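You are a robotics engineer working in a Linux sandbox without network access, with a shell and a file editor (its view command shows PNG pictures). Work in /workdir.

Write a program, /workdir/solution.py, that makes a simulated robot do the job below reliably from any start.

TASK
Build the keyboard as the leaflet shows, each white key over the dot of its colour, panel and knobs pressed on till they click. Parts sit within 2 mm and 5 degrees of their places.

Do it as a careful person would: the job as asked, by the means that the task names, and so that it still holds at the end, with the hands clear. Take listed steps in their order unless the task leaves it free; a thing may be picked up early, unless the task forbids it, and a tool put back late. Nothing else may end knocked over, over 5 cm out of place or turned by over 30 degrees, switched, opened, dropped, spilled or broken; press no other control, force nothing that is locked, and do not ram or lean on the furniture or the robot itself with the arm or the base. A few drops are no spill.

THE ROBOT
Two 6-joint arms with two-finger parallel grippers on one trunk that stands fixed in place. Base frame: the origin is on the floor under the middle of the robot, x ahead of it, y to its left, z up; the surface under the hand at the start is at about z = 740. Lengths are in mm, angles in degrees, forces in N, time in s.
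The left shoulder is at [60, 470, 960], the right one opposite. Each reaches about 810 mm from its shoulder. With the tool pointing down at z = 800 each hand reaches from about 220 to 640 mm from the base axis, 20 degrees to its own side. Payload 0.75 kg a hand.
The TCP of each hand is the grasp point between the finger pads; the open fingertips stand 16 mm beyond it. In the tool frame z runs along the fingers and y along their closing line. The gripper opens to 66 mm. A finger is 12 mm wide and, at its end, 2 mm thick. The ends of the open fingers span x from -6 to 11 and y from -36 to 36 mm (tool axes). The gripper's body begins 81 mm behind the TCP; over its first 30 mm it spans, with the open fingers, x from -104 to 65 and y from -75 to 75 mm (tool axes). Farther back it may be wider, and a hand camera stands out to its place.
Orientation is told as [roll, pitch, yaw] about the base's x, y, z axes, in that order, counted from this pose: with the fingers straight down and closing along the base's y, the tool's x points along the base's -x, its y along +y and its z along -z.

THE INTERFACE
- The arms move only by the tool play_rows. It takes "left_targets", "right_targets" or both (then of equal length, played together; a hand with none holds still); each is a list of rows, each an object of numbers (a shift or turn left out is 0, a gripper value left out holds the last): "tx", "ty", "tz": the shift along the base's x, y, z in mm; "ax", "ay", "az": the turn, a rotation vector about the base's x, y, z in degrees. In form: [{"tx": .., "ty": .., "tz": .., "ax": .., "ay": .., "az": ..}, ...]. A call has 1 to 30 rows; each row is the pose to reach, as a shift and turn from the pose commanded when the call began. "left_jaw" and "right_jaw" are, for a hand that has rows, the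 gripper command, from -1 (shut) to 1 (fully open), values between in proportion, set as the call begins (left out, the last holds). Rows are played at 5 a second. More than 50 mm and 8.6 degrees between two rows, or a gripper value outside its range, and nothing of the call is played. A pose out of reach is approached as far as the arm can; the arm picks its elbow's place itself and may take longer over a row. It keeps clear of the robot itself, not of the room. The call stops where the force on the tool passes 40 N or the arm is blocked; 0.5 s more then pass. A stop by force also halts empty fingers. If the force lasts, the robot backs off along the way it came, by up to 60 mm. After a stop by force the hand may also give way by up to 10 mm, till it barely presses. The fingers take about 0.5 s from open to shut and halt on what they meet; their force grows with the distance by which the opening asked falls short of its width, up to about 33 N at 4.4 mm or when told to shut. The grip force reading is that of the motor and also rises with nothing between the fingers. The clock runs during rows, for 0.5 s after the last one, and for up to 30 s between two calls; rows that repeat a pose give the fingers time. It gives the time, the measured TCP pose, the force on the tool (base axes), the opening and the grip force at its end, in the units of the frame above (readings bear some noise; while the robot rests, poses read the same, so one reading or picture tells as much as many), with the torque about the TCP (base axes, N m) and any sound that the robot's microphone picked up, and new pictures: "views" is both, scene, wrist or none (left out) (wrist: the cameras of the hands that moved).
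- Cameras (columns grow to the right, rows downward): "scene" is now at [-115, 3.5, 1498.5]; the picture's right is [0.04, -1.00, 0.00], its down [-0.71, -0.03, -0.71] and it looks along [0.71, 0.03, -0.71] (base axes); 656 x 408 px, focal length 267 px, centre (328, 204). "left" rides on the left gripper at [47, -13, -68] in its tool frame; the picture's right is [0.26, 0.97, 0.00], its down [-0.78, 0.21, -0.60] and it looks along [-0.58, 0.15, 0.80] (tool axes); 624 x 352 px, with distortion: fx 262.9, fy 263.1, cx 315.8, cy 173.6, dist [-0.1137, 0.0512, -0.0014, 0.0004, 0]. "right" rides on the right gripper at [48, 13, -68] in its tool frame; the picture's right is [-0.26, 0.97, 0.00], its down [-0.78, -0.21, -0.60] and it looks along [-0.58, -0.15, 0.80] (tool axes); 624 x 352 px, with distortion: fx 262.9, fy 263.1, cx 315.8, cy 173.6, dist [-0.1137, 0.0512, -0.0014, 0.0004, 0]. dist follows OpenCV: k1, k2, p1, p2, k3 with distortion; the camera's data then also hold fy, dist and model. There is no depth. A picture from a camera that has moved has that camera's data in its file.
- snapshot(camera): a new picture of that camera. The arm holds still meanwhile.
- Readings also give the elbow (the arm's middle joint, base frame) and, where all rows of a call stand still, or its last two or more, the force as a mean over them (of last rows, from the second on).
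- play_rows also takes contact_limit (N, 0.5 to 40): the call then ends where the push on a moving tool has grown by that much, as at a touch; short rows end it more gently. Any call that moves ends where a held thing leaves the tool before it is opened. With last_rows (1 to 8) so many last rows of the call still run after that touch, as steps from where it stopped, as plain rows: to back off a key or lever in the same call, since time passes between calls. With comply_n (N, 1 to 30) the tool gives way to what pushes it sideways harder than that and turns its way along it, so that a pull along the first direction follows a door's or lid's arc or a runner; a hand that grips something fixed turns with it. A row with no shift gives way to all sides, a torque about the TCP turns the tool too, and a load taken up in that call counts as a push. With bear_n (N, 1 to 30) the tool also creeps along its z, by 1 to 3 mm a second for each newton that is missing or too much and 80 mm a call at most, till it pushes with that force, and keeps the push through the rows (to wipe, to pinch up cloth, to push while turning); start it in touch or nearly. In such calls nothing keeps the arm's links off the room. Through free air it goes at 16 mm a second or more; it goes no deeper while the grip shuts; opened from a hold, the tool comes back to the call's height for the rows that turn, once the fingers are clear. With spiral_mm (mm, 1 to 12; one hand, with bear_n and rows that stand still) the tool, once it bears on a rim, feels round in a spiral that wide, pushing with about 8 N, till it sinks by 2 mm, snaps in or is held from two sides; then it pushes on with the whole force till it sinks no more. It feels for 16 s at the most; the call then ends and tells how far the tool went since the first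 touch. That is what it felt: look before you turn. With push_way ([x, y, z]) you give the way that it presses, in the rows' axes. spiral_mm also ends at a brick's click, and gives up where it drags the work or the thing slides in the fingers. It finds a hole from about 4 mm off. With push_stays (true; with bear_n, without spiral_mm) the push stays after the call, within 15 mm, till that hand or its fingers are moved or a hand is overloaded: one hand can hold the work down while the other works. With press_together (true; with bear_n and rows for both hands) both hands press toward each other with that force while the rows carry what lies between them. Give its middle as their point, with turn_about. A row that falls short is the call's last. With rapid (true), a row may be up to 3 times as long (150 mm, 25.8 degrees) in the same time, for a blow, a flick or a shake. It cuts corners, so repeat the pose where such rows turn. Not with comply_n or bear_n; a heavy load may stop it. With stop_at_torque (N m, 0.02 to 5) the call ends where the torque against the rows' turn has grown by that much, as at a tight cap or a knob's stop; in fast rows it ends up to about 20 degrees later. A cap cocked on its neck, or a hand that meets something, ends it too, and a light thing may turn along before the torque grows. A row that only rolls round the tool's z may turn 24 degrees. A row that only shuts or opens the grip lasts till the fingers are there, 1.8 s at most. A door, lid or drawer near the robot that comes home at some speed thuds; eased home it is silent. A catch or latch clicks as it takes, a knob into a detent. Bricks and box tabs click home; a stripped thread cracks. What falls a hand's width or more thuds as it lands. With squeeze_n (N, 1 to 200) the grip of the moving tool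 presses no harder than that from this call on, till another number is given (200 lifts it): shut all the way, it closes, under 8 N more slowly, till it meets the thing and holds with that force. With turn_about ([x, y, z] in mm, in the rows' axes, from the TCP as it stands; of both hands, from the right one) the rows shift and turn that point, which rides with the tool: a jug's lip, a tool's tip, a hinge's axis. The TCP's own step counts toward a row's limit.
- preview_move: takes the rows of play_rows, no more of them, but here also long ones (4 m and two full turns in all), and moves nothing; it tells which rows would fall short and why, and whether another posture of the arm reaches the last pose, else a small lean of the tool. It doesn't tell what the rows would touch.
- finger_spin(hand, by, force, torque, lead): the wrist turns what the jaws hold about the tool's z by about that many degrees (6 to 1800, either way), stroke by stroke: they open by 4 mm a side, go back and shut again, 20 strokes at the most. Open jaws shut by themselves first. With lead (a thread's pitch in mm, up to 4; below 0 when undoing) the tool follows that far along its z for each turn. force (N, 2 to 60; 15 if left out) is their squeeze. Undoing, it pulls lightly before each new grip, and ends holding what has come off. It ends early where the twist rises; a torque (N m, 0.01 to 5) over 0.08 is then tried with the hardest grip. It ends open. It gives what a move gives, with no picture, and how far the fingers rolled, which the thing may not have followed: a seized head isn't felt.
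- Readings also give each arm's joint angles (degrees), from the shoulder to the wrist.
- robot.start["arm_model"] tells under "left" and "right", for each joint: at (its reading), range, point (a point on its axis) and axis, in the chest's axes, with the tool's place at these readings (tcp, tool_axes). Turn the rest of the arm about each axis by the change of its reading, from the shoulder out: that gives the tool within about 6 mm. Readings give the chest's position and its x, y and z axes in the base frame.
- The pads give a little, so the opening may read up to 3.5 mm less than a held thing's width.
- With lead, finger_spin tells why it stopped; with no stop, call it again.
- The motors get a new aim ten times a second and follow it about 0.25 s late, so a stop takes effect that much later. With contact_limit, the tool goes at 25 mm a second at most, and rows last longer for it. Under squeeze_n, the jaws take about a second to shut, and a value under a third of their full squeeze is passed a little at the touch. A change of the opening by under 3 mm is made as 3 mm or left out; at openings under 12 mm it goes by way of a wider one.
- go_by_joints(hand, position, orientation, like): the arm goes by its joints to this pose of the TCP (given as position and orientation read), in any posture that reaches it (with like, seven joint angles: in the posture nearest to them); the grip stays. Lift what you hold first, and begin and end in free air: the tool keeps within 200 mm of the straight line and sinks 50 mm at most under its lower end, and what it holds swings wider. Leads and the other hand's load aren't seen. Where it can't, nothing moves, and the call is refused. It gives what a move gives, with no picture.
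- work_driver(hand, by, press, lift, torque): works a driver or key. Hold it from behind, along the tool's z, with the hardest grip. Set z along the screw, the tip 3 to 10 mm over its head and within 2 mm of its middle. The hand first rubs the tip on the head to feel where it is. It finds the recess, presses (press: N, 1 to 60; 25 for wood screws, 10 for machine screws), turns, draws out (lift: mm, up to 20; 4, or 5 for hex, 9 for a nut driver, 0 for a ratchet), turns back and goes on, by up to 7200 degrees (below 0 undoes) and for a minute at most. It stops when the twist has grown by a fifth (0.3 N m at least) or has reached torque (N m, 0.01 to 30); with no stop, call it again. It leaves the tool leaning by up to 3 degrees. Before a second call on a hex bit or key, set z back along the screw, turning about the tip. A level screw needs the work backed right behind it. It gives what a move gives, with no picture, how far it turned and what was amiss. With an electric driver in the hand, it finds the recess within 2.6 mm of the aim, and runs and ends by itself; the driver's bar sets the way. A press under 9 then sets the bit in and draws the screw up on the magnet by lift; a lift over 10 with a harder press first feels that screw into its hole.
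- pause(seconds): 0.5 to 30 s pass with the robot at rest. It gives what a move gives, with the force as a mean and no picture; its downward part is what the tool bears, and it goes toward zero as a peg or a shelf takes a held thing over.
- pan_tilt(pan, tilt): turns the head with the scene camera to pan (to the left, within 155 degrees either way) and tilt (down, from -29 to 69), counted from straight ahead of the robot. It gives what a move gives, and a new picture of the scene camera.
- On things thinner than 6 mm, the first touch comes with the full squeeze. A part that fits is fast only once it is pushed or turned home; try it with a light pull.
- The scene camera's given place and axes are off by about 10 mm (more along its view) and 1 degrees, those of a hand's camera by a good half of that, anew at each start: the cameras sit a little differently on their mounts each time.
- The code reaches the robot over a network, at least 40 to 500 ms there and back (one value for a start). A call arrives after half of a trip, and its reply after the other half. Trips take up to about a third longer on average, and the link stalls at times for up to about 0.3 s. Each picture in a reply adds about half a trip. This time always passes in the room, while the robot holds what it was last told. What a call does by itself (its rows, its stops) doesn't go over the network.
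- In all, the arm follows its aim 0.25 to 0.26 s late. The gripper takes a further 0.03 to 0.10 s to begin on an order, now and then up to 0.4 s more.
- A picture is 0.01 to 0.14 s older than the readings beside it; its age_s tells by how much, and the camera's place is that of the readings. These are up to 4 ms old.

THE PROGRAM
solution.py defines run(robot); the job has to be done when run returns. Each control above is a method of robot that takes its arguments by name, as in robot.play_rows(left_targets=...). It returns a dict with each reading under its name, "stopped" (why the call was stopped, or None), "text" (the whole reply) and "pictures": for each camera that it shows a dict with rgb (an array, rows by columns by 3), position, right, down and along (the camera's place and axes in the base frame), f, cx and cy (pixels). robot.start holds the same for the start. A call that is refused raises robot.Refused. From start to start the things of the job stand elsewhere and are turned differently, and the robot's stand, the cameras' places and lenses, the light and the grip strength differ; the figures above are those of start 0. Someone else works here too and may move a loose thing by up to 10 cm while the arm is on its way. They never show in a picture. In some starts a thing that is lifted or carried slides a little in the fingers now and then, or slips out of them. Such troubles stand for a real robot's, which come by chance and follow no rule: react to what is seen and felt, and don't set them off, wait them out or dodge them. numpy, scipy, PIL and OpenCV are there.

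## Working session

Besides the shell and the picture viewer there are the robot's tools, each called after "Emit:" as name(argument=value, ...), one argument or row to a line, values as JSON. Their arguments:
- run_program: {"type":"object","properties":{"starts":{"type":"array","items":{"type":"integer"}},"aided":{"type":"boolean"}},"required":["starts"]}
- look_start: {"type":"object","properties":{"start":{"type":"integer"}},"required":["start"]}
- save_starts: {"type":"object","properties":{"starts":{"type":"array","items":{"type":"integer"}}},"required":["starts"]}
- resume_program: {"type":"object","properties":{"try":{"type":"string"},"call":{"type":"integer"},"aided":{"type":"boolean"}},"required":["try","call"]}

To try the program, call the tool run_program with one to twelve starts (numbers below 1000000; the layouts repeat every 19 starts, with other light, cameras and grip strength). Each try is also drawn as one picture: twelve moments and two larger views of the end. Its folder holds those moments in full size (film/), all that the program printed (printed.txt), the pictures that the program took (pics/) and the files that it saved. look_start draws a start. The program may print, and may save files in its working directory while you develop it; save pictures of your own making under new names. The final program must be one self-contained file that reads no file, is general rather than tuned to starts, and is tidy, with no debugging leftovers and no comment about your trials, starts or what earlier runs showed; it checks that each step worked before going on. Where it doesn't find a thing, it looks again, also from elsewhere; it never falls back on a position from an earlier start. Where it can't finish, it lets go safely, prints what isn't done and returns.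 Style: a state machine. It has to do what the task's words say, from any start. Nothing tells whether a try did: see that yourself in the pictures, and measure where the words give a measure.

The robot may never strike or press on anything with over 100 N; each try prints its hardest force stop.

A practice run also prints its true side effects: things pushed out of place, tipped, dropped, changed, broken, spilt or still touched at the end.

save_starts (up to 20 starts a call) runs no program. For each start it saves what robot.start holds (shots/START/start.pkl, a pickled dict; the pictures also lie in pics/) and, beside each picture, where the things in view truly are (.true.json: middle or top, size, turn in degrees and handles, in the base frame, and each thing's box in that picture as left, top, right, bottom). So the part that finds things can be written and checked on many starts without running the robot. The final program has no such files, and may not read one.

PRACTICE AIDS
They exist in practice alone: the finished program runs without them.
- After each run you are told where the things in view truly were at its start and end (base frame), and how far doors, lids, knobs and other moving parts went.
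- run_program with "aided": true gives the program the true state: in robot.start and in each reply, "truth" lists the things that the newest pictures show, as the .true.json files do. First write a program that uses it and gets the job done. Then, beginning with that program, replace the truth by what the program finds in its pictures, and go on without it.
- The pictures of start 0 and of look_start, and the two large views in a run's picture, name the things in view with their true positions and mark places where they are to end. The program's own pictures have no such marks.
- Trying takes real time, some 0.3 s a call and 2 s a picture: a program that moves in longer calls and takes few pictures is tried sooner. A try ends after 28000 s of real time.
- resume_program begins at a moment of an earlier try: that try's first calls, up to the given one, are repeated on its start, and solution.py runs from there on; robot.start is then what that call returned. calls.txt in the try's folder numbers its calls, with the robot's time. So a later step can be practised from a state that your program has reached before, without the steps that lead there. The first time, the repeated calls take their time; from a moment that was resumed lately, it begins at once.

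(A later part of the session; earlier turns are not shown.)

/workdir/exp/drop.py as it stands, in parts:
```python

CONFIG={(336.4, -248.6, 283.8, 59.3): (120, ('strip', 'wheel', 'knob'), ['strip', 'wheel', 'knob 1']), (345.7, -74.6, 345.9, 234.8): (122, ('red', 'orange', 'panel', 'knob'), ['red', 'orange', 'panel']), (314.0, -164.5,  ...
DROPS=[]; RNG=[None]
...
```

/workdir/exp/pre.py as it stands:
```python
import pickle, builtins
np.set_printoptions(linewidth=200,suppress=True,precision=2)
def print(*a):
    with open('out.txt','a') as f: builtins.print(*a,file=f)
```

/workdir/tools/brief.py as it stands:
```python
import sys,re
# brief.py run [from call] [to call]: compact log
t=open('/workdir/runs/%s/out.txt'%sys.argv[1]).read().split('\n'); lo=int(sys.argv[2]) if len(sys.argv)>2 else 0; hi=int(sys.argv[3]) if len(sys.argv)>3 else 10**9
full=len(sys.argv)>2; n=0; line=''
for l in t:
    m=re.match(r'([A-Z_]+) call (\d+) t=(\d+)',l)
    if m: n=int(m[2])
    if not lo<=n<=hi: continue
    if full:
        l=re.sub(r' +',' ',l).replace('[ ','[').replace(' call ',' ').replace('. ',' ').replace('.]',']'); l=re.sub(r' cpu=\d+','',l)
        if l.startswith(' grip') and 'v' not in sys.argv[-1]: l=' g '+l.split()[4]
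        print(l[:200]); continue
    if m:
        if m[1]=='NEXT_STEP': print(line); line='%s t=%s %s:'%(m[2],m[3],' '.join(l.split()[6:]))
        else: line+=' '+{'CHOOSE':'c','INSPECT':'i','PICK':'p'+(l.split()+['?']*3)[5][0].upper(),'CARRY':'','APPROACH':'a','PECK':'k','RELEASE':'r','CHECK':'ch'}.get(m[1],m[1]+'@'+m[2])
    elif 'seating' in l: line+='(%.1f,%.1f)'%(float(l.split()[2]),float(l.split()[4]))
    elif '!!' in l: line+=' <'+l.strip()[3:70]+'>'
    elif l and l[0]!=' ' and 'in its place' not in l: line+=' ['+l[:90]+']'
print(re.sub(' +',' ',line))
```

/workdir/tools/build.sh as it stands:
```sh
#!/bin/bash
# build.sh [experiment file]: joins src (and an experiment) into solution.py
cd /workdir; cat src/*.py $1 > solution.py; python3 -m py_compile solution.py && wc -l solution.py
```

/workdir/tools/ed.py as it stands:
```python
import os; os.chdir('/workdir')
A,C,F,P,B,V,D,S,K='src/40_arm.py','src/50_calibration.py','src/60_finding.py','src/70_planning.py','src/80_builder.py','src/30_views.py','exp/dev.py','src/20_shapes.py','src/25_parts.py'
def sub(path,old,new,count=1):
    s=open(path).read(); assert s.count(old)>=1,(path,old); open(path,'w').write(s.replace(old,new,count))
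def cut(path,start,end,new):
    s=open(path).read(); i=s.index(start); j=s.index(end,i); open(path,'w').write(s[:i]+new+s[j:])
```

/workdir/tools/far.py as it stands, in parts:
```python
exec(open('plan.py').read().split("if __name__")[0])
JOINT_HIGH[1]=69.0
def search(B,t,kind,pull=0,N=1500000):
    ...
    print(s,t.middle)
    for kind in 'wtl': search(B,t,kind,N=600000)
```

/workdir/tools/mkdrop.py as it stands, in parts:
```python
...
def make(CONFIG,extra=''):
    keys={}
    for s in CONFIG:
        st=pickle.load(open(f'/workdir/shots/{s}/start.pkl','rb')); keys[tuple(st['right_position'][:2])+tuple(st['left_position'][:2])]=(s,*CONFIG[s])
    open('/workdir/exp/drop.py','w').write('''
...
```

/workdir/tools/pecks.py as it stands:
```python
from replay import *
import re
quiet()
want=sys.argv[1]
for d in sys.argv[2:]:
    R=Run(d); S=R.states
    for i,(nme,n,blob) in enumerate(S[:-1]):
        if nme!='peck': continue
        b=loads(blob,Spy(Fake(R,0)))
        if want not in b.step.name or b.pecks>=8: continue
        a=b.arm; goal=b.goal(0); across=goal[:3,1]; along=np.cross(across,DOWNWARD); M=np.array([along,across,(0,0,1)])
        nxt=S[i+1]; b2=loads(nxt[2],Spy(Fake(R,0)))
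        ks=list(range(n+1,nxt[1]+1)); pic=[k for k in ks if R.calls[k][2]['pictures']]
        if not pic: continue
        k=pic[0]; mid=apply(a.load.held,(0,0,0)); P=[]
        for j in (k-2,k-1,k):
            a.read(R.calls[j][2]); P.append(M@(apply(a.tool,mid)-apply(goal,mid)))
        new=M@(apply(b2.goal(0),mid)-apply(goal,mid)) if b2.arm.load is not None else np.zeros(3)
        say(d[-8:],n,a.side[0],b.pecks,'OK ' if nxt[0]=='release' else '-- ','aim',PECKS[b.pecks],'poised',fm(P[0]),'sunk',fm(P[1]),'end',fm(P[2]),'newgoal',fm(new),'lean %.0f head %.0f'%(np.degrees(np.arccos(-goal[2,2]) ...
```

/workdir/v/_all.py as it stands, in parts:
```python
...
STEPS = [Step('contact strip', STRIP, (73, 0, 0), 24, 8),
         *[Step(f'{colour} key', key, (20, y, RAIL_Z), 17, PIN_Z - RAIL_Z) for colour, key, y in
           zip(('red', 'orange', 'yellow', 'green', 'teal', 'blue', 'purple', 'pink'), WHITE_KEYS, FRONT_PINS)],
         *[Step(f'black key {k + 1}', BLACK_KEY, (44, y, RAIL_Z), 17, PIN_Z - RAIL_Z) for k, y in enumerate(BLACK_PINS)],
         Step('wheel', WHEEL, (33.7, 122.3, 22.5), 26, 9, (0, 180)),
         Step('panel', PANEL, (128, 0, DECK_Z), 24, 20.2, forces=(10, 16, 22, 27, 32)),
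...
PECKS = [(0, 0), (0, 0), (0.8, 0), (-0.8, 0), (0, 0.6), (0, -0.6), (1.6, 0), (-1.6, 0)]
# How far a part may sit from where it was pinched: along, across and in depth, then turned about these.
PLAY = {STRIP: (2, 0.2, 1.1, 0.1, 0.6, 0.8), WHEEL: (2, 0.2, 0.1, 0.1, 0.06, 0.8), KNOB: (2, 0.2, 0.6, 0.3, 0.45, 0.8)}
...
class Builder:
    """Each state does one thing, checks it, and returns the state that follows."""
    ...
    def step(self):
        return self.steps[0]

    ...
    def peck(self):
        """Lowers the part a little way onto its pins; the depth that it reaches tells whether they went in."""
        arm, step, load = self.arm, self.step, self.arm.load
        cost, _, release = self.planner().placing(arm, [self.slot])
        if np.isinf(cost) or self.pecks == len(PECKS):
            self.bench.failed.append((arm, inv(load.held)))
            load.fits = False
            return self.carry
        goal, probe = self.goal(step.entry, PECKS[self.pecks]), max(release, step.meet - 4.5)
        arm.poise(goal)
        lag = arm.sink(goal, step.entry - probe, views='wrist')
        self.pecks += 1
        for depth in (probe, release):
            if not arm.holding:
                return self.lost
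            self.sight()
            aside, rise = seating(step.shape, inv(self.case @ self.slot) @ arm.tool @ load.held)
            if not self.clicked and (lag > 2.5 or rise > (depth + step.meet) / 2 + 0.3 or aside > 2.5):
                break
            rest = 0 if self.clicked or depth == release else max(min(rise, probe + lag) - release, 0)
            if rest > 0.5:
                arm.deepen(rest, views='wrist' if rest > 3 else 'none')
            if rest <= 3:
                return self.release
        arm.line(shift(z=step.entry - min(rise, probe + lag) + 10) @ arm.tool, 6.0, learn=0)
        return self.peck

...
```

```bash
cd /workdir/tools; python3 pecks.py key 021_start117 021_start125 021_start122 021_start126 021_start132 | sed 's/  */ /g;s/\[ /[/g' | sed 's/poised \[[^]]*\]//;s/ q \[.*//' 
```

```text
start117 82 l 0 OK aim (0, 0)  sunk [-0.8 -0.3 7.3] end [-0.8 -0.3 7.1] newgoal [-0.1 0.1 0.1] lean 33 head -1
start117 99 r 0 OK aim (0, 0)  sunk [-0.2 -0.6 9.9] end [-0.5 -0.7 6.7] newgoal [0.2 -0.0 0.1] lean 38 head -0
start117 132 r 0 -- aim (0, 0)  sunk [1.5 -2.2 14.4] end [1.6 -2.1 14.2] newgoal [0.3 -0.3 -2.1] lean 28 head 0
start117 137 r 1 OK aim (0, 0)  sunk [0.4 -0.1 9.2] end [-0.2 0.0 6.9] newgoal [0.4 -0.3 0.1] lean 31 head -0
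start117 155 r 0 OK aim (0, 0)  sunk [-0.6 0.1 7.8] end [-0.6 0.1 7.5] newgoal [0.1 -0.0 -0.1] lean 33 head 0
start117 225 r 0 OK aim (0, 0)  sunk [-0.1 -0.4 9.8] end [0.4 -0.2 8.7] newgoal [-0.0 -0.2 0.5] lean 33 head 0
start117 256 r 0 -- aim (0, 0)  sunk [0.3 -0.9 12.4] end [0.7 -0.1 9.6] newgoal [0.1 -0.0 0.5] lean 34 head 0
start117 262 r 1 OK aim (0, 0)  sunk [-0.5 0.6 6.9] end [-0.5 0.6 6.7] newgoal [0.2 -0.2 0.1] lean 33 head 0
start117 291 r 0 -- aim (0, 0)  sunk [2.5 -0.5 12.9] end [3.0 -0.6 11.5] newgoal [1.5 -0.2 -3.7] lean 35 head -1
start117 295 r 1 OK aim (0, 0)  sunk [0.3 1.0 9.0] end [0.3 0.9 7.8] newgoal [0.4 0.3 0.5] lean 38 head -1
start117 310 r 0 OK aim (0, 0)  sunk [0.3 -0.1 9.5] end [0.1 -0.1 7.5] newgoal [0.2 0.2 0.4] lean 33 head -0
start117 344 l 0 OK aim (0, 0)  sunk [-0.7 -0.7 6.3] end [-0.7 -0.7 6.0] newgoal [0.1 -0.5 0.0] lean 37 head -0
start117 360 l 0 OK aim (0, 0)  sunk [-1.0 -0.1 10.4] end [-0.4 0.3 8.2] newgoal [0.4 0.1 -1.3] lean 42 head -0
start117 415 r 0 OK aim (0, 0)  sunk [0.2 0.1 10.4] end [0.4 0.1 7.6] newgoal [0.2 -0.4 0.5] lean 27 head -0
start117 476 r 0 OK aim (0, 0)  sunk [0.8 -0.9 9.8] end [0.8 -0.9 8.9] newgoal [-2.3 0.3 0.6] lean 27 head 1
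start125 78 l 0 OK aim (0, 0)  sunk [-0.7 -0.2 8.2] end [-0.7 -0.2 7.7] newgoal [-0.1 0.1 0.7] lean 22 head 0
start125 94 r 0 OK aim (0, 0)  sunk [-0.7 0.4 5.1] end [-0.7 0.3 5.0] newgoal [-0.2 0.1 -0.2] lean 32 head 1
start125 146 r 0 OK aim (0, 0)  sunk [-0.0 0.4 7.8] end [-0.2 0.4 7.5] newgoal [0.0 -0.1 -0.1] lean 33 head 0
start125 164 r 0 OK aim (0, 0)  sunk [-0.2 0.3 9.1] end [-0.2 -0.1 7.7] newgoal [-0.2 0.0 -0.1] lean 37 head 1
start125 205 r 0 OK aim (0, 0)  sunk [-0.9 0.5 10.1] end [-0.5 0.3 8.3] newgoal [-0.2 0.1 -0.2] lean 33 head 1
start125 238 r 0 OK aim (0, 0)  sunk [-0.9 0.3 9.8] end [-0.6 0.2 7.2] newgoal [0.1 0.2 0.1] lean 33 head 1
start125 268 r 0 OK aim (0, 0)  sunk [-0.3 -0.1 8.4] end [-0.4 -0.2 8.1] newgoal [0.2 0.0 0.3] lean 33 head 0
start125 283 r 0 -- aim (0, 0)  sunk [2.2 -2.3 14.6] end [2.3 -2.3 14.6] newgoal [0.2 0.1 -0.7] lean 33 head 1
start125 287 r 1 OK aim (0, 0)  sunk [-0.3 0.1 7.8] end [-0.4 -0.3 7.4] newgoal [-0.2 -0.1 -1.2] lean 34 head 1
start125 313 l 0 OK aim (0, 0)  sunk [-0.5 -0.7 8.1] end [-0.5 -0.6 7.7] newgoal [-1.7 0.4 -0.4] lean 39 head 1
start125 372 r 0 -- aim (0, 0)  sunk [0.7 -0.2 9.1] end [0.4 0.4 7.5] newgoal [1.1 -0.7 -3.3] lean 26 head 1
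start125 376 r 1 -- aim (0, 0)  sunk [3.7 -0.9 16.2] end [3.7 -1.0 16.2] newgoal [-0.7 -0.1 1.4] lean 28 head 0
start125 382 r 2 -- aim (0.8, 0)  sunk [3.4 -1.4 16.2] end [3.6 -1.5 16.2] newgoal [-1.0 0.1 2.0] lean 24 head 1
start125 386 r 3 OK aim (-0.8, 0)  sunk [-0.4 0.7 11.8] end [-1.1 0.5 8.0] newgoal [-3.2 0.7 3.3] lean 20 head 1
start125 417 r 0 OK aim (0, 0)  sunk [0.6 0.1 6.3] end [0.4 0.1 5.9] newgoal [-2.1 0.3 0.8] lean 27 head 1
start125 460 r 0 OK aim (0, 0)  sunk [0.7 0.2 7.5] end [0.5 0.3 7.1] newgoal [-1.3 0.3 0.8] lean 28 head 1
start122 68 l 0 OK aim (0, 0)  sunk [-1.0 -0.0 9.2] end [-0.9 -0.2 7.8] newgoal [-0.1 0.3 1.3] lean 22 head 1
start122 118 r 0 -- aim (0, 0)  sunk [-0.6 2.7 11.8] end [0.3 1.9 10.5] newgoal [0.3 -0.1 -1.0] lean 32 head 1
start122 123 r 1 OK aim (0, 0)  sunk [-0.8 0.5 9.7] end [-1.0 0.0 8.6] newgoal [-0.0 0.3 -0.5] lean 33 head 1
start126 66 r 0 -- aim (0, 0)  sunk [1.1 -1.5 9.8] end [1.2 -1.5 9.6] newgoal [0.7 -0.4 -0.6] lean 42 head 1
start126 71 r 1 OK aim (0, 0)  sunk [0.2 -1.4 9.1] end [-0.4 -1.2 7.0] newgoal [0.1 0.3 0.2] lean 42 head 0
start126 100 l 0 OK aim (0, 0)  sunk [-1.0 0.9 8.7] end [-1.0 0.9 8.3] newgoal [-0.3 0.1 -0.1] lean 38 head -1
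start132 83 r 0 OK aim (0, 0)  sunk [-0.9 0.1 7.5] end [-1.0 0.1 7.3] newgoal [-0.3 0.3 -0.3] lean 32 head 0
start132 114 r 0 -- aim (0, 0)  sunk [0.6 -2.0 12.9] end [1.3 -2.2 11.1] newgoal [0.2 0.1 -1.8] lean 35 head -1
start132 118 r 1 OK aim (0, 0)  sunk [0.1 0.4 10.0] end [0.1 0.1 9.4] newgoal [0.3 -0.1 -0.1] lean 36 head -1
```

```bash
cd /workdir; python3 - <<'E'
import sys; sys.path.insert(0,'tools')
from ed import *
cut(B,"PECKS = ","# How far a part","""# Aims of successive tries, along and across the fingers: they fall a little short, as a touch makes the hand slide ahead.
PECKS = [(-0.5, 0), (-0.6, 0), (-1.3, 0), (0.2, 0), (-0.5, -0.7), (-0.5, 0.7), (-2, 0), (1, 0)]
""")
sub(B,"rise > (depth + step.meet) / 2 + 0.3 or aside","rise > max((depth + step.meet) / 2 + 0.3, step.meet - 3.6) or aside")
from mkdrop import make
make({125:(('black key 1',),[]),117:(('black key 1',),[]),96:(('black key 1',),[]),118:(('black key 1',),[])})
E
ls shots | tr '\n' ' '; tools/build.sh "exp/pre.py exp/dev.py exp/drop.py"
```

```text
0 1 10 11 117 118 12 120 122 124 125 126 13 132 14 15 16 17 18 2 3 4 5 6 7 8 9 2317 solution.pyTraceback (most recent call last):
  File "<stdin>", line 8, in <module>
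  File "/workdir/tools/mkdrop.py", line 6, in make
    st=pickle.load(open(f'/workdir/shots/{s}/start.pkl','rb')); keys[tuple(st['right_position'][:2])+tuple(st['left_position'][:2])]=(s,*CONFIG[s])
                   ~~~~^^^^^^^^^^^^^^^^^^^^^^^^^^^^^^^^^^^^^^
FileNotFoundError: [Errno 2] No such file or directory: '/workdir/shots/96/start.pkl'
```

```bash
cd /workdir; cat > exp/only.py <<'E'

def setup(robot):
    b=Builder(robot); b.steps=[x for x in STEPS if x.name in ('black key 1',)]; return b
E
tools/build.sh "exp/pre.py exp/dev.py exp/only.py"
```

```text
2292 solution.py
```

Emit:
run_program(
  starts=[11,3,1,4],
)

```text
start 11: the program ran to its end; ended at 282 s after 67 calls; force stops 0; side effects: none; picture: runs/023_start11/film.png
truly, at the start (base frame, mm): red dot piano key middle [528.0, 350.0, 748.0], turned -97.0 degrees; black piano key middle [620.0, -10.0, 762.0], turned 1.0 degrees; orange dot piano key middle [349.0, -279.0, 757.0], turned -77.0 degrees; black piano key middle [537.0, 148.0, 762.0], turned -92.0 degrees; yellow dot piano key middle [405.0, 110.0, 757.0], turned -87.0 degrees; green dot piano key middle [379.0, -455.0, 754.0], turned -65.0 degrees; black piano key middle [516.0, 197.0, 762.0], turned -123.0 degrees; teal dot piano key middle [405.0, 275.0, 757.0], turned -93.0 degrees; black piano key middle [378.0, 235.0, 762.0], turned -89.0 degrees; blue dot piano key middle [472.0, -333.0, 757.0], turned -176.0 degrees; black piano key middle [520.0, 255.0, 762.0], turned -111.0 degrees; purple dot piano key middle [405.0, 165.0, 757.0], turned -87.0 degrees; pink dot piano key middle [405.0, -230.0, 757.0], turned -89.0 degrees; contact strip middle [630.0, -310.0, 761.0], turned -90.0 degrees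; modulation wheel middle [544.0, -380.0, 771.0], turned -90.0 degrees; control panel middle [627.0, 190.0, 761.0], turned -90.0 degrees
truly, at the end (base frame, mm): red dot piano key middle [528.0, 350.0, 748.0], turned -97.0 degrees; black piano key middle [623.0, -14.0, 762.0], turned -12.0 degrees; orange dot piano key middle [349.0, -279.0, 757.0], turned -78.0 degrees; black piano key middle [514.0, -10.0, 782.0], turned -90.0 degrees; yellow dot piano key middle [405.0, 110.0, 757.0], turned -87.0 degrees; green dot piano key middle [379.0, -455.0, 754.0], turned -65.0 degrees; black piano key middle [516.0, 197.0, 762.0], turned -123.0 degrees; teal dot piano key middle [405.0, 275.0, 757.0], turned -93.0 degrees; black piano key middle [378.0, 235.0, 762.0], turned -89.0 degrees; blue dot piano key middle [472.0, -333.0, 757.0], turned -176.0 degrees; black piano key middle [520.0, 255.0, 762.0], turned -111.0 degrees; purple dot piano key middle [405.0, 165.0, 757.0], turned -87.0 degrees; pink dot piano key middle [405.0, -230.0, 757.0], turned -89.0 degrees; contact strip middle [630.0, -310.0, 761.0], turned -90.0 degrees; modulation wheel middle [544.0, -380.0, 771.0], turned -90.0 degrees; control panel middle [627.0, 190.0, 761.0], turned -90.0 degrees

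start 3: the program ran to its end; ended at 272 s after 78 calls; force stops 0; side effects: none; picture: runs/023_start3/film.png
truly, at the start (base frame, mm): red dot piano key middle [409.0, 243.0, 757.0], turned 80.0 degrees; black piano key middle [629.0, 21.0, 762.0], turned -32.0 degrees; orange dot piano key middle [405.0, -285.0, 757.0], turned -90.0 degrees; black piano key middle [537.0, 148.0, 762.0], turned -92.0 degrees; yellow dot piano key middle [330.0, 59.0, 757.0], turned 36.0 degrees; green dot piano key middle [505.0, -457.0, 748.0], turned 78.0 degrees; black piano key middle [537.0, 191.0, 762.0], turned -91.0 degrees; teal dot piano key middle [424.0, 336.0, 754.0], turned 142.0 degrees; black piano key middle [561.0, 253.0, 762.0], turned -176.0 degrees; blue dot piano key middle [348.0, -412.0, 757.0], turned -86.0 degrees; black piano key middle [575.0, 358.0, 753.0], turned 164.0 degrees; purple dot piano key middle [405.0, 165.0, 757.0], turned -87.0 degrees; pink dot piano key middle [405.0, -230.0, 757.0], turned -89.0 degrees; contact strip middle [630.0, -310.0, 761.0], turned -90.0 degrees; modulation wheel middle [544.0, -380.0, 771.0], turned -90.0 degrees; control panel middle [627.0, 190.0, 761.0], turned -90.0 degrees
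truly, at the end (base frame, mm): red dot piano key middle [409.0, 243.0, 757.0], turned 79.0 degrees; black piano key middle [394.0, -3.0, 762.0], turned -1.0 degrees; orange dot piano key middle [405.0, -285.0, 757.0], turned -90.0 degrees; black piano key middle [538.0, 148.0, 762.0], turned -92.0 degrees; yellow dot piano key middle [330.0, 59.0, 757.0], turned 36.0 degrees; green dot piano key middle [505.0, -457.0, 748.0], turned 78.0 degrees; black piano key middle [514.0, -10.0, 782.0], turned -90.0 degrees; teal dot piano key middle [424.0, 336.0, 754.0], turned 142.0 degrees; black piano key middle [561.0, 252.0, 762.0], turned -176.0 degrees; blue dot piano key middle [348.0, -412.0, 757.0], turned -86.0 degrees; black piano key middle [575.0, 358.0, 753.0], turned 164.0 degrees; purple dot piano key middle [405.0, 165.0, 757.0], turned -87.0 degrees; pink dot piano key middle [405.0, -230.0, 757.0], turned -89.0 degrees; contact strip middle [630.0, -310.0, 761.0], turned -90.0 degrees; modulation wheel middle [544.0, -380.0, 771.0], turned -90.0 degrees; control panel middle [627.0, 190.0, 761.0], turned -90.0 degrees

start 1: the program ran to its end; ended at 291 s after 74 calls; force stops 0; side effects: none; picture: runs/023_start1/film.png
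truly, at the start (base frame, mm): red dot piano key middle [476.0, 393.0, 754.0], turned 173.0 degrees; black piano key middle [635.0, -22.0, 762.0], turned -155.0 degrees; orange dot piano key middle [355.0, -190.0, 757.0], turned -66.0 degrees; black piano key middle [537.0, 198.0, 762.0], turned -92.0 degrees; yellow dot piano key middle [335.0, 56.0, 757.0], turned 151.0 degrees; green dot piano key middle [415.0, -309.0, 757.0], turned 52.0 degrees; black piano key middle [537.0, 241.0, 762.0], turned -91.0 degrees; teal dot piano key middle [402.0, 409.0, 753.0], turned 3.0 degrees; black piano key middle [481.0, 294.0, 762.0], turned 94.0 degrees; blue dot piano key middle [526.0, -408.0, 748.0], turned 74.0 degrees; black piano key middle [594.0, 359.0, 762.0], turned -80.0 degrees; purple dot piano key middle [405.0, 215.0, 757.0], turned -87.0 degrees; pink dot piano key middle [383.0, -470.0, 748.0], turned -29.0 degrees; contact strip middle [630.0, -260.0, 761.0], turned -90.0 degrees; modulation wheel middle [545.0, -330.0, 771.0], turned -90.0 degrees; control panel middle [627.0, 240.0, 761.0], turned -90.0 degrees
truly, at the end (base frame, mm): red dot piano key middle [476.0, 393.0, 754.0], turned 173.0 degrees; black piano key middle [674.0, -10.0, 753.0], turned 0.0 degrees; orange dot piano key middle [355.0, -190.0, 757.0], turned -66.0 degrees; black piano key middle [514.0, 38.0, 782.0], turned -90.0 degrees; yellow dot piano key middle [335.0, 56.0, 757.0], turned 151.0 degrees; green dot piano key middle [415.0, -309.0, 757.0], turned 52.0 degrees; black piano key middle [537.0, 241.0, 762.0], turned -91.0 degrees; teal dot piano key middle [402.0, 409.0, 753.0], turned 3.0 degrees; black piano key middle [480.0, 294.0, 762.0], turned 94.0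 degrees; blue dot piano key middle [526.0, -408.0, 748.0], turned 74.0 degrees; black piano key middle [594.0, 359.0, 762.0], turned -80.0 degrees; purple dot piano key middle [405.0, 215.0, 757.0], turned -87.0 degrees; pink dot piano key middle [383.0, -470.0, 748.0], turned -29.0 degrees; contact strip middle [630.0, -260.0, 761.0], turned -90.0 degrees; modulation wheel middle [545.0, -330.0, 771.0], turned -90.0 degrees; control panel middle [627.0, 240.0, 761.0], turned -90.0 degrees

start 4: the program ran to its end; ended at 388 s after 106 calls; force stops 0; side effects: none; picture: runs/023_start4/film.png
truly, at the start (base frame, mm): red dot piano key middle [405.0, 170.0, 757.0], turned -93.0 degrees; black piano key middle [632.0, -146.0, 762.0], turned -138.0 degrees; orange dot piano key middle [405.0, -335.0, 757.0], turned -90.0 degrees; black piano key middle [537.0, 98.0, 762.0], turned -92.0 degrees; yellow dot piano key middle [331.0, -15.0, 757.0], turned 30.0 degrees; green dot piano key middle [386.0, -522.0, 753.0], turned 160.0 degrees; black piano key middle [499.0, 161.0, 762.0], turned -166.0 degrees; teal dot piano key middle [431.0, 298.0, 754.0], turned -177.0 degrees; black piano key middle [548.0, 289.0, 753.0], turned -97.0 degrees; blue dot piano key middle [405.0, -390.0, 757.0], turned -90.0 degrees; black piano key middle [537.0, 227.0, 762.0], turned -92.0 degrees; purple dot piano key middle [405.0, 115.0, 757.0], turned -87.0 degrees; pink dot piano key middle [405.0, -280.0, 757.0], turned -89.0 degrees; contact strip middle [630.0, -360.0, 761.0], turned -90.0 degrees; modulation wheel middle [545.0, -430.0, 771.0], turned -90.0 degrees; control panel middle [627.0, 140.0, 761.0], turned -90.0 degrees
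truly, at the end (base frame, mm): red dot piano key middle [405.0, 170.0, 757.0], turned -93.0 degrees; black piano key middle [514.0, -60.0, 782.0], turned -90.0 degrees; orange dot piano key middle [405.0, -335.0, 757.0], turned -90.0 degrees; black piano key middle [537.0, 98.0, 762.0], turned -92.0 degrees; yellow dot piano key middle [331.0, -15.0, 757.0], turned 30.0 degrees; green dot piano key middle [386.0, -522.0, 753.0], turned 160.0 degrees; black piano key middle [499.0, 161.0, 762.0], turned -166.0 degrees; teal dot piano key middle [431.0, 298.0, 754.0], turned -177.0 degrees; black piano key middle [548.0, 289.0, 753.0], turned -97.0 degrees; blue dot piano key middle [405.0, -390.0, 757.0], turned -90.0 degrees; black piano key middle [537.0, 227.0, 762.0], turned -92.0 degrees; purple dot piano key middle [405.0, 115.0, 757.0], turned -87.0 degrees; pink dot piano key middle [405.0, -280.0, 757.0], turned -89.0 degrees; contact strip middle [630.0, -360.0, 761.0], turned -90.0 degrees; modulation wheel middle [545.0, -430.0, 771.0], turned -90.0 degrees; control panel middle [627.0, 140.0, 761.0], turned -90.0 degrees
```

```bash
cd /workdir; for s in 11 3 1 4; do python3 tools/brief.py 023_start$s | tail -3; done; for s in 11 3 1; do echo == $s; python3 tools/brief.py 023_start$s 43 62 | grep -v "^ case\|seat\|CARRY" | head -32; done
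```

```text
 CALIBRATE@0 SURVEY@24
39 t=178 black key 1: c i pR <48 stopped in row 3 (right hand): the held thing left the tool; the> [stopped: stopped in row 3 (right hand): the held thing left the tool; the commanded pose i] BACK_OFF@48 LOST@48 c i pL  a k(0.7,7.1)(0.6,1.7) r ch(0.4,-1.3)(0.4,-1.3) DONE@66
66 t=275 : FINISH@66 END@67
 CALIBRATE@0 SURVEY@24
41 t=164 black key 1: c i pL  STAGE@52 c i pL  a k(0.5,8.0)(0.4,1.7) r ch(1.0,-1.6)(1.0,-1.6) DONE@77
77 t=266 : FINISH@77 END@78
 CALIBRATE@0 SURVEY@24
39 t=158 black key 1: c i pR c i c i c i c i c i pL  a k(0.6,8.1)(0.6,1.5) r ch(0.4,-0.7)(0.4,-0.7) DONE@73
73 t=286 : FINISH@73 END@74
 CALIBRATE@0 SURVEY@24
49 t=211 black key 1: c i pR <57 stopped in row 3 (right hand): the held thing left the tool; the> [stopped: stopped in row 3 (right hand): the held thing left the tool; the commanded pose i] BACK_OFF@57 LOST@57 c i pR  HAND_OVER@67  STAGE@79 c i pR  a k(2.6,11.5) k(0.5,9.7)(0.5,0.4) r ch(0.6,-0.5)(0.6,-0.5) DONE@105
105 t=382 : FINISH@105 END@106
== 11
PICK 43 t=204 right black key 1
 sink 46 drop 11.0 lag 3.4 miss [2.25 2.67 3.43] [-0.5 -0.5 0.1] q [44 69 36 -26 36 46] F [3.1, 3.0, 1.6]
 g 48.1
 !! 48 stopped in row 3 (right hand): the held thing left the tool; the commanded pose is now the measured one
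stopped: stopped in row 3 (right hand): the held thing left the tool; the commanded pose is now the measured one
BACK_OFF 48 t=216 right black key 1
LOST 48 t=216 right black key 1
 observe 49 right gone: [] new: [('green?', 0.53)]
CHOOSE 49 t=222 right black key 1
 -> left black [68 231 -10 1 -0 -2] cost 0.5 fit 0.3 site [28.0 0.0 22.1] lean 38 open 24
INSPECT 51 t=234 left black key 1
 observe 52 left gone: [] new: [('black', 0.88)]
 measure 52 53 True [0.78 0.58] black [-0.3 -0.9 -0.3 -0.1 0.0 0.4] at [67.3 231.6 -10.5 0.2 0.0 -1.6]
 -> left black [67 232 -11 0 0 -2] cost 0.5 fit 0.3 site [28.0 0.0 22.1] lean 38 open 24
PICK 53 t=246 left black key 1
 sink 56 drop 11.0 lag 0.0 miss [0.75 0.96 0.02] [0.5 0.2 0.1] q [44 42 91 -57 28 -91] F [-4.4, 3.3, 3.1]
 g 10.0
 held 58 share 0.55 change [0.3 0.3 1.8 0.2 -4.3 1.1]
APPROACH 58 t=257 left black key 1
 held 59 share 0.51 change [-0.5 -0.4 -1.9 0.2 4.5 -1.0]
PECK 59 t=262 left black key 1
 sink 62 drop 9.2 lag -0.9 miss [-0.05 -0.43 -0.89] [-0.2 -0.1 0.2] q [57 59 51 -40 52 -104] F [-0.9, 1.2, 2.3]
 held 62 share 0.57 change [0.0 0.1 0.1 -0.0 -0.2 -0.1]
 held 63 share 0.57 change [-0.0 -0.1 -0.3 -0.0 -0.0 0.0]

== 3
PICK 46 t=192 left black key 1
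 sink 50 drop 11.0 lag 1.5 miss [0.84 -1.86 1.49] [-0.1 -0.4 -0.3] q [38 69 36 0 34 11] F [-5.6, 6.4, 3.2]
 g 48.1
 held 52 share 0.81 change [-0.5 0.6 -0.6 -7.3 -1.1 0.4]
STAGE 52 t=204 left black key 1
 sink 56 drop 26.0 lag -0.4 miss [-0.39 -2.08 -0.38] [0.2 0.1 -0.0] q [66 48 80 -57 45 111] F [-2.5, 6.3, 2.3]
 g 60.9
CHOOSE 58 t=219 left black key 1
 -> left black [70 274 -10 0 -0 -1] cost 0.6 fit 0.3 site [28.0 0.0 22.1] lean 38 open 24
INSPECT 58 t=219 left black key 1
 observe 60 left gone: [] new: []
 measure 60 61 True [0.76 0.62] black [0.2 -0.8 -0.4 -0.6 1.0 0.5] at [69.8 273.2 -10.5 0.0 -0.0 -0.8]
 -> left black [70 273 -11 0 -0 -1] cost 0.6 fit 0.3 site [28.0 0.0 22.1] lean 38 open 24
PICK 61 t=234 left black key 1
 sink 64 drop 11.0 lag -0.2 miss [-0.18 -0.60 -0.25] [-0.0 0.1 0.2] q [38 39 97 -58 26 -90] F [-3.8, 3.8, 3.7]
 g 9.9
 held 66 share 0.63 change [-0.8 0.1 0.3 0.2 0.0 -0.1]

== 1
PICK 43 t=181 right black key 1
 sink 46 drop 11.0 lag -0.7 miss [1.46 -0.58 -0.73] [-0.0 -0.2 0.1] q [43 69 39 -31 31 47] F [-6.0, -6.2, 2.8]
 g 0.0
 g 65.0
CHOOSE 49 t=194 right black key 1
 -> right black [182 38 -10 -0 -0 -65] cost 46.0 fit inf site [20.0 -4.0 23.4] lean 44 open 64
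INSPECT 49 t=194 right black key 1
 observe 51 right gone: ['black'] new: [('black', 0.71)]
 measure 51 52 False [0.16 0.21] black [0.0 0.0 0.0 0.0 0.0 0.0] at [182.4 38.2 -10.3 -0.2 -0.1 -64.9]
 observe 52 right gone: [] new: []
CHOOSE 52 t=209 right black key 1
 -> right black [182 38 -10 -0 -0 -65] cost 46.0 fit inf site [20.0 -4.0 23.4] lean 44 open 64
INSPECT 52 t=209 right black key 1
 observe 53 right gone: [] new: []
 measure 53 54 False [0.15 0.15] black [0.0 0.0 0.0 0.0 0.0 0.0] at [182.4 38.2 -10.3 -0.2 -0.1 -64.9]
 observe 54 right gone: [] new: []
CHOOSE 54 t=222 right black key 1
 -> right black [182 38 -10 -0 -0 -65] cost 46.0 fit inf site [20.0 -4.0 23.4] lean 44 open 64
INSPECT 54 t=222 right black key 1
 observe 55 right gone: [] new: []
 measure 55 56 False [0.17 0.16] black [0.0 0.0 0.0 0.0 0.0 0.0] at [182.4 38.2 -10.3 -0.2 -0.1 -64.9]
 observe 56 right gone: [] new: []
CHOOSE 56 t=234 right black key 1
 -> right black [182 38 -10 -0 -0 -65] cost 46.0 fit inf site [20.0 -4.0 23.4] lean 44 open 64
INSPECT 56 t=234 right black key 1
 observe 57 right gone: ['black'] new: []
CHOOSE 57 t=241 right black key 1
 -> left black [68 232 -10 0 0 -1] cost 0.3 fit 0.1 site [28.0 0.0 22.1] lean 28 open 24
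INSPECT 58 t=248 left black key 1
 observe 59 left gone: [] new: [('black', 0.99)]
 measure 59 60 True [0.75 0.63] black [-0.3 0.7 -0.8 0.5 -0.4 -0.1] at [67.3 232.4 -10.5 0.1 -0.2 -2.0]
 -> left black [67 232 -11 0 -0 -2] cost 0.3 fit 0.1 site [28.0 0.0 22.1] lean 28 open 24
```

```bash
cd /workdir/tools; sed -i "s/for kind in 'wtl'/for kind in 'wt'/; s/JOINT_HIGH\[1\]=69.0/JOINT_HIGH[1]=68.5/" far.py; python3 far.py 11,3,1 38
```

```text
11 [620. -10. 762.]
    w left eff 10.9 depth 13.6 x 41 side 180 lean -36 yaw 8 tilt -26 open 26 room 4.8 n 94
    w left eff 10.1 depth 10.9 x 41 side 180 lean -51 yaw 19 tilt -8 open 26 room 4.3 n 4
    w left eff 11.8 depth 13.6 x 40 side 180 lean -39 yaw 14 tilt -18 open 26 room 5.9 n 168
    w left eff 13.6 depth 13.9 x 44 side 180 lean -52 yaw 31 tilt 3 open 30 room 11.7 n 110
    w left eff 13.6 depth 13.9 x 44 side 180 lean -52 yaw 31 tilt 3 open 30 room 11.7 n 281
    w left eff 12.2 depth 12.5 x 37 side 0 lean 46 yaw 40 tilt 3 open 35 room 2.1 n 96
    w left eff 12.2 depth 12.5 x 37 side 0 lean 46 yaw 40 tilt 3 open 35 room 2.1 n 142
    w right eff 5.3 depth 6.2 x 1 side 180 lean 47 yaw -9 tilt -9 open 23 room 12.2 n 2
    w right eff 12.1 depth 13.5 x 8 side 0 lean -46 yaw -9 tilt -14 open 24 room 3.9 n 922
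    w right eff 13.8 depth 13.9 x 2 side 0 lean -59 yaw -17 tilt -1 open 24 room 3.8 n 172
    w right eff 13.8 depth 13.9 x 2 side 0 lean -59 yaw -17 tilt -1 open 24 room 3.8 n 1186
    w right eff 13.5 depth 13.8 x 4 side 0 lean -41 yaw -24 tilt -3 open 27 room 6.1 n 298
    w right eff 13.5 depth 13.8 x 4 side 0 lean -41 yaw -24 tilt -3 open 27 room 6.1 n 817
    w right eff 13.8 depth 13.9 x 15 side 0 lean -40 yaw -51 tilt 0 open 43 room 2.1 n 503
    w right eff 13.8 depth 13.9 x 15 side 0 lean -40 yaw -51 tilt 0 open 43 room 2.1 n 939
    t left eff 7.5 depth 9.3 x 58 side 180 lean -45 yaw 9 tilt -16 open 25 room 2.1 n 308
    t left eff 9.6 depth 10.5 x 60 side 180 lean -45 yaw 18 tilt -9 open 26 room 2.6 n 28
    t left eff 9.6 depth 10.5 x 60 side 180 lean -45 yaw 18 tilt -9 open 26 room 2.6 n 435
    t left eff 13.1 depth 13.2 x 54 side 180 lean -52 yaw 34 tilt -0 open 32 room 2.1 n 772
    t left eff 13.1 depth 13.2 x 54 side 180 lean -52 yaw 34 tilt -0 open 32 room 2.1 n 1284
    t left eff 13.2 depth 13.2 x 64 side 180 lean -40 yaw 44 tilt 0 open 38 room 2.1 n 674
    t left eff 13.2 depth 13.2 x 64 side 180 lean -40 yaw 44 tilt 0 open 38 room 2.1 n 927
3 [629.  21. 762.]
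    w left eff 10.8 depth 13.9 x 8 side 180 lean -24 yaw 34 tilt -29 open 37 room 3.9 n 71
    w left eff 13.0 depth 13.5 x 34 side 180 lean -48 yaw 56 tilt -5 open 49 room 2.8 n 44
    w left eff 13.0 depth 13.5 x 34 side 180 lean -48 yaw 56 tilt -5 open 49 room 2.8 n 1362
    w right eff 6.9 depth 7.6 x 1 side 0 lean -39 yaw -2 tilt -7 open 20 room 5.1 n 14
    w right eff 8.1 depth 9.9 x 21 side 0 lean -54 yaw 9 tilt -18 open 24 room 2.6 n 42
    w right eff 11.6 depth 11.7 x 2 side 0 lean -40 yaw -15 tilt -0 open 23 room 3.8 n 30
    w right eff 11.6 depth 11.7 x 2 side 0 lean -40 yaw -15 tilt -0 open 23 room 3.8 n 136
    w right eff 8.1 depth 8.5 x 3 side 0 lean -42 yaw -20 tilt 4 open 26 room 5.6 n 22
    w right eff 10.1 depth 12.6 x 8 side 0 lean -51 yaw 21 tilt -24 open 29 room 2.9 n 59
    w right eff 5.5 depth 6.1 x 2 side 0 lean -46 yaw -36 tilt 5 open 32 room 3.5 n 1
    w right eff 10.2 depth 12.2 x 2 side 180 lean 48 yaw -39 tilt 20 open 37 room 4.8 n 23
    t left eff 6.9 depth 8.6 x 55 side 180 lean -32 yaw 53 tilt -17 open 49 room 2.1 n 115
1 [635. -22. 762.]
    w left eff 9.3 depth 9.9 x 3 side 0 lean -59 yaw -2 tilt 6 open 20 room 4.5 n 7
    w left eff 12.0 depth 13.9 x 0 side 0 lean -47 yaw -10 tilt 19 open 25 room 3.1 n 82
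    w left eff 4.9 depth 5.3 x 3 side 0 lean -46 yaw 16 tilt -3 open 24 room 2.0 n 2
    w left eff 9.3 depth 12.2 x 6 side 0 lean -46 yaw -12 tilt 27 open 27 room 2.4 n 12
    w left eff 6.6 depth 7.0 x 3 side 0 lean -45 yaw 22 tilt -4 open 26 room 2.4 n 12
    w left eff 6.6 depth 7.0 x 3 side 0 lean -45 yaw 22 tilt -4 open 26 room 2.4 n 15
    w right eff 9.0 depth 12.1 x 15 side 180 lean -24 yaw -34 tilt 29 open 37 room 2.3 n 56
    w right eff 13.7 depth 13.7 x 26 side 180 lean -56 yaw -54 tilt -0 open 47 room 12.6 n 248
    w right eff 13.7 depth 13.7 x 26 side 180 lean -56 yaw -54 tilt -0 open 47 room 12.6 n 1239
    t right eff 11.6 depth 11.7 x 61 side 180 lean -54 yaw -55 tilt -2 open 49 room 4.0 n 114
    t right eff 11.6 depth 11.7 x 61 side 180 lean -54 yaw -55 tilt -2 open 49 room 4.0 n 397
```

```bash
cd /workdir; grep -h "side effects" -r runs/*/*.txt | sort | uniq -c | head; ls runs/023_start11; grep -h "case [0-9]* 0.[5-9]" runs/019_*/out.txt runs/021_*/out.txt | sed 's/.*\[//;s/\]//' | awk '{d=sqrt($1*$1+$2*$2); if(d>3.5) print}' | head -20
```

```text
calls.txt
film
film.png
log.pkl
out.txt
pics
printed.txt
solution.py
```

```bash
cd /workdir; cat src/50_calibration.py; sed -n '/^def match/,$p' src/30_views.py
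```

```text
# ---------------------------------------------------------------- calibration

def redness(view):
    red, green, blue = cv2.split(view.rgb)
    return (np.clip((red - 1.75 * np.maximum(green, blue) - 5) / 10, -1, 1) * view.free).astype(np.float32)


def spot_case(view):
    """The case's rough pose in a picture of the whole table, or None."""
    evidence = redness(view)
    _, _, stats, centres = cv2.connectedComponentsWithStats(cv2.dilate(np.uint8(evidence > 0), np.ones((5, 5))))
    found = []
    for centre in centres[1:][stats[1:, 4] > 150]:
        x, y, _ = view.ground(centre, MAT_Z + 25)
        if 200 < x < 800 and abs(y) < 600:
            poses = [shift(x, y, MAT_Z + 10.5) @ turn('z', yaw) @ shift(-64, -23) for yaw in range(-40, 41, 5)]
            for reach in (30, 5):
                best = match(view, evidence, CASE_LAYERS, poses, reach, margin=12)[0]
                poses = [best[1] @ shift(64, 23) @ turn('z', yaw) @ shift(-64, -23) for yaw in range(-6, 7)]
            found += [best] if best[1][0, 3] > 250 else []
    score, pose = max(found, key=lambda result: result[0], default=(0, None))
    return pose if score > 500 * (view.f / 270) ** 2 else None


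def fit_case_from_afar(view, guess):
    """Fits the case in a picture of a camera whose pose is known only roughly."""
    evidence = redness(view)
    for reach, yaws in ((90, range(-12, 13, 3)), (10, range(-3, 4))):
        poses = [guess @ shift(64, 23, z) @ turn('z', yaw) @ shift(-64, -23) for yaw in yaws for z in (-14, 0, 14)]
        guess = match(view, evidence, CASE_LAYERS, poses, reach, margin=12)[0][1]
    random, best = np.random.default_rng(0), None
    for attempt in range(14):
        start = guess @ shift(64, 23) @ twist(random.normal(size=6) * (3, 3, 5, 2.5, 2.5, 1) * bool(attempt)) @ shift(-64, -23)
        fit = Fit([(view, CASE, ())], guess, (15, 15, 15, 5, 5, 5), (10, 7, 5, 3, 2, 2), start)
        best = fit if best is None or fit.count > best.count else best
        if best.share > 0.5 and attempt > 2:
            break
    return best


def fit_mount(arm, views):
    """Finds where the camera sits from the fingers' outlines. Tells whether it did."""
    for view in views:
        view.pose, view.free = MOUNTS[arm.side], view.inside
    sights = [(view, FingerOutline(view.width), ()) for view in views]
    random, best = np.random.default_rng(0), None
    for attempt in range(60):
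        start = twist(random.normal(size=6) * (5, 4, 6, 0.3, 0.3, 0.3) * bool(attempt))
        fit = Fit(sights, SAME, (5, 5, 7, 1, 1, 1), (30, 20, 10, 5, 3, 2, 2), start)
        best = fit if best is None or fit.count > best.count else best
        if best.share > 0.7 and attempt > 5:
            break
    arm.mount = inv(best.pose) @ MOUNTS[arm.side]
    return best.share > 0.5


class Calibration:
    """Finds the case's pose and the errors of the joints' readings from the hand cameras' sights of the case."""
    SPREAD = np.r_[30, 30, 1.0, 0.1, 0.1, 3, np.tile(np.r_[[2.5] * 6, 0.8, 0.5, 0.8, 0.3, 0.3, 0.3], 2)]

    def __init__(self, arms, case):
        self.arms, self.guess, self.case = arms, case, case
        self.values, self.sights = np.zeros(30), []

    def add(self, arm, view, fit):
        floor = np.diag(np.array([0.3, 0.3, 0.3, 0.07, 0.07, 0.07]) ** 2)
        spread = 2 * np.linalg.inv(fit.information[:6, :6] + 1e-4 * np.eye(6)) + floor
        self.sights.append((arm, view.joints, inv(view.pose) @ fit.pose, np.linalg.inv(np.linalg.cholesky(spread))))

    def misfit(self, values):
        self.case = self.guess @ twist(values[:6])
        for arm, own in zip(self.arms, values[6:].reshape(2, 12)):
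            arm.offsets, arm.seat = own[:6], twist(own[6:])
        errors = [weight @ untwist(inv(arm.tool_at(q) @ arm.mount @ seen) @ self.case) for arm, q, seen, weight in self.sights]
        return np.r_[np.ravel(errors), values / self.SPREAD]

    def solve(self):
        self.values = least_squares(self.misfit, self.values, loss='soft_l1', f_scale=2, max_nfev=25).x
        return self.misfit(self.values)[:6 * len(self.sights)].reshape(-1, 6)


def match(view, evidence, layers, poses, reach, margin=2, top_only=False):
    """Slides each pose's painted outline over a map of evidence: (score, moved pose), the best first."""
    results, shape = [], layers[0][0]
    for pose in poses:
        pixels = view.project(apply(pose, shape.corners))
        low, high = np.floor(pixels.min(0)).astype(int) - margin, np.ceil(pixels.max(0)).astype(int) + margin
        if (high - low).max() > 900:
            continue
        stamp = np.zeros((high - low)[::-1], np.float32)
        for layer, value in layers:
            view.paint(stamp, layer, pose, value, low, top_only)
        window = cv2.warpAffine(evidence, np.float32([[1, 0, reach - low[0]], [0, 1, reach - low[1]]]),
                                tuple(int(n) for n in high - low + 2 * reach), flags=cv2.INTER_NEAREST)
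        _, score, _, place = cv2.minMaxLoc(cv2.matchTemplate(window, stamp, cv2.TM_CCORR))
        middle = apply(pose, shape.middle)
        moved = view.ground(view.project(middle) + np.array(place) - reach, middle[2])
        results.append((score, shift(*(moved - middle)) @ pose))
    return sorted(results, key=lambda result: -result[0])


def best_fit(sights, guess, spread, scatter, tries, windows=(5, 3, 2, 2)):
    """The best of several fits that begin scattered about the guess."""
    random, middle = np.random.default_rng(0), shift(*sights[0][1].middle)
    starts = [guess @ middle @ twist(random.normal(size=6) * scatter * bool(k)) @ inv(middle) for k in range(tries)]
    return max((Fit(sights, guess, spread, windows, start) for start in starts), key=lambda fit: fit.merit)
```

```bash
cd /workdir && ls && wc -l src/*.py && cat tools/build.sh && cat tools/ed.py && cat exp/only.py exp/pre.py
```

```text
__pycache__
exp
pics
runs
shots
solution.py
src
start0
tools
v
    15 src/00_head.py
    55 src/10_frames.py
    95 src/20_shapes.py
    43 src/25_parts.py
   187 src/30_views.py
   298 src/40_arm.py
    81 src/50_calibration.py
   390 src/60_finding.py
   359 src/70_planning.py
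    85 src/75_fallen.py
   575 src/80_builder.py
  2183 total
#!/bin/bash
# build.sh [experiment file]: joins src (and an experiment) into solution.py
cd /workdir; cat src/*.py $1 > solution.py; python3 -m py_compile solution.py && wc -l solution.py
import os; os.chdir('/workdir')
A,C,F,P,B,V,D,S,K='src/40_arm.py','src/50_calibration.py','src/60_finding.py','src/70_planning.py','src/80_builder.py','src/30_views.py','exp/dev.py','src/20_shapes.py','src/25_parts.py'
def sub(path,old,new,count=1):
    s=open(path).read(); assert s.count(old)>=1,(path,old); open(path,'w').write(s.replace(old,new,count))
def cut(path,start,end,new):
    s=open(path).read(); i=s.index(start); j=s.index(end,i); open(path,'w').write(s[:i]+new+s[j:])

def setup(robot):
    b=Builder(robot); b.steps=[x for x in STEPS if x.name in ('black key 1',)]; return b
import pickle, builtins
np.set_printoptions(linewidth=200,suppress=True,precision=2)
def print(*a):
    with open('out.txt','a') as f: builtins.print(*a,file=f)
```

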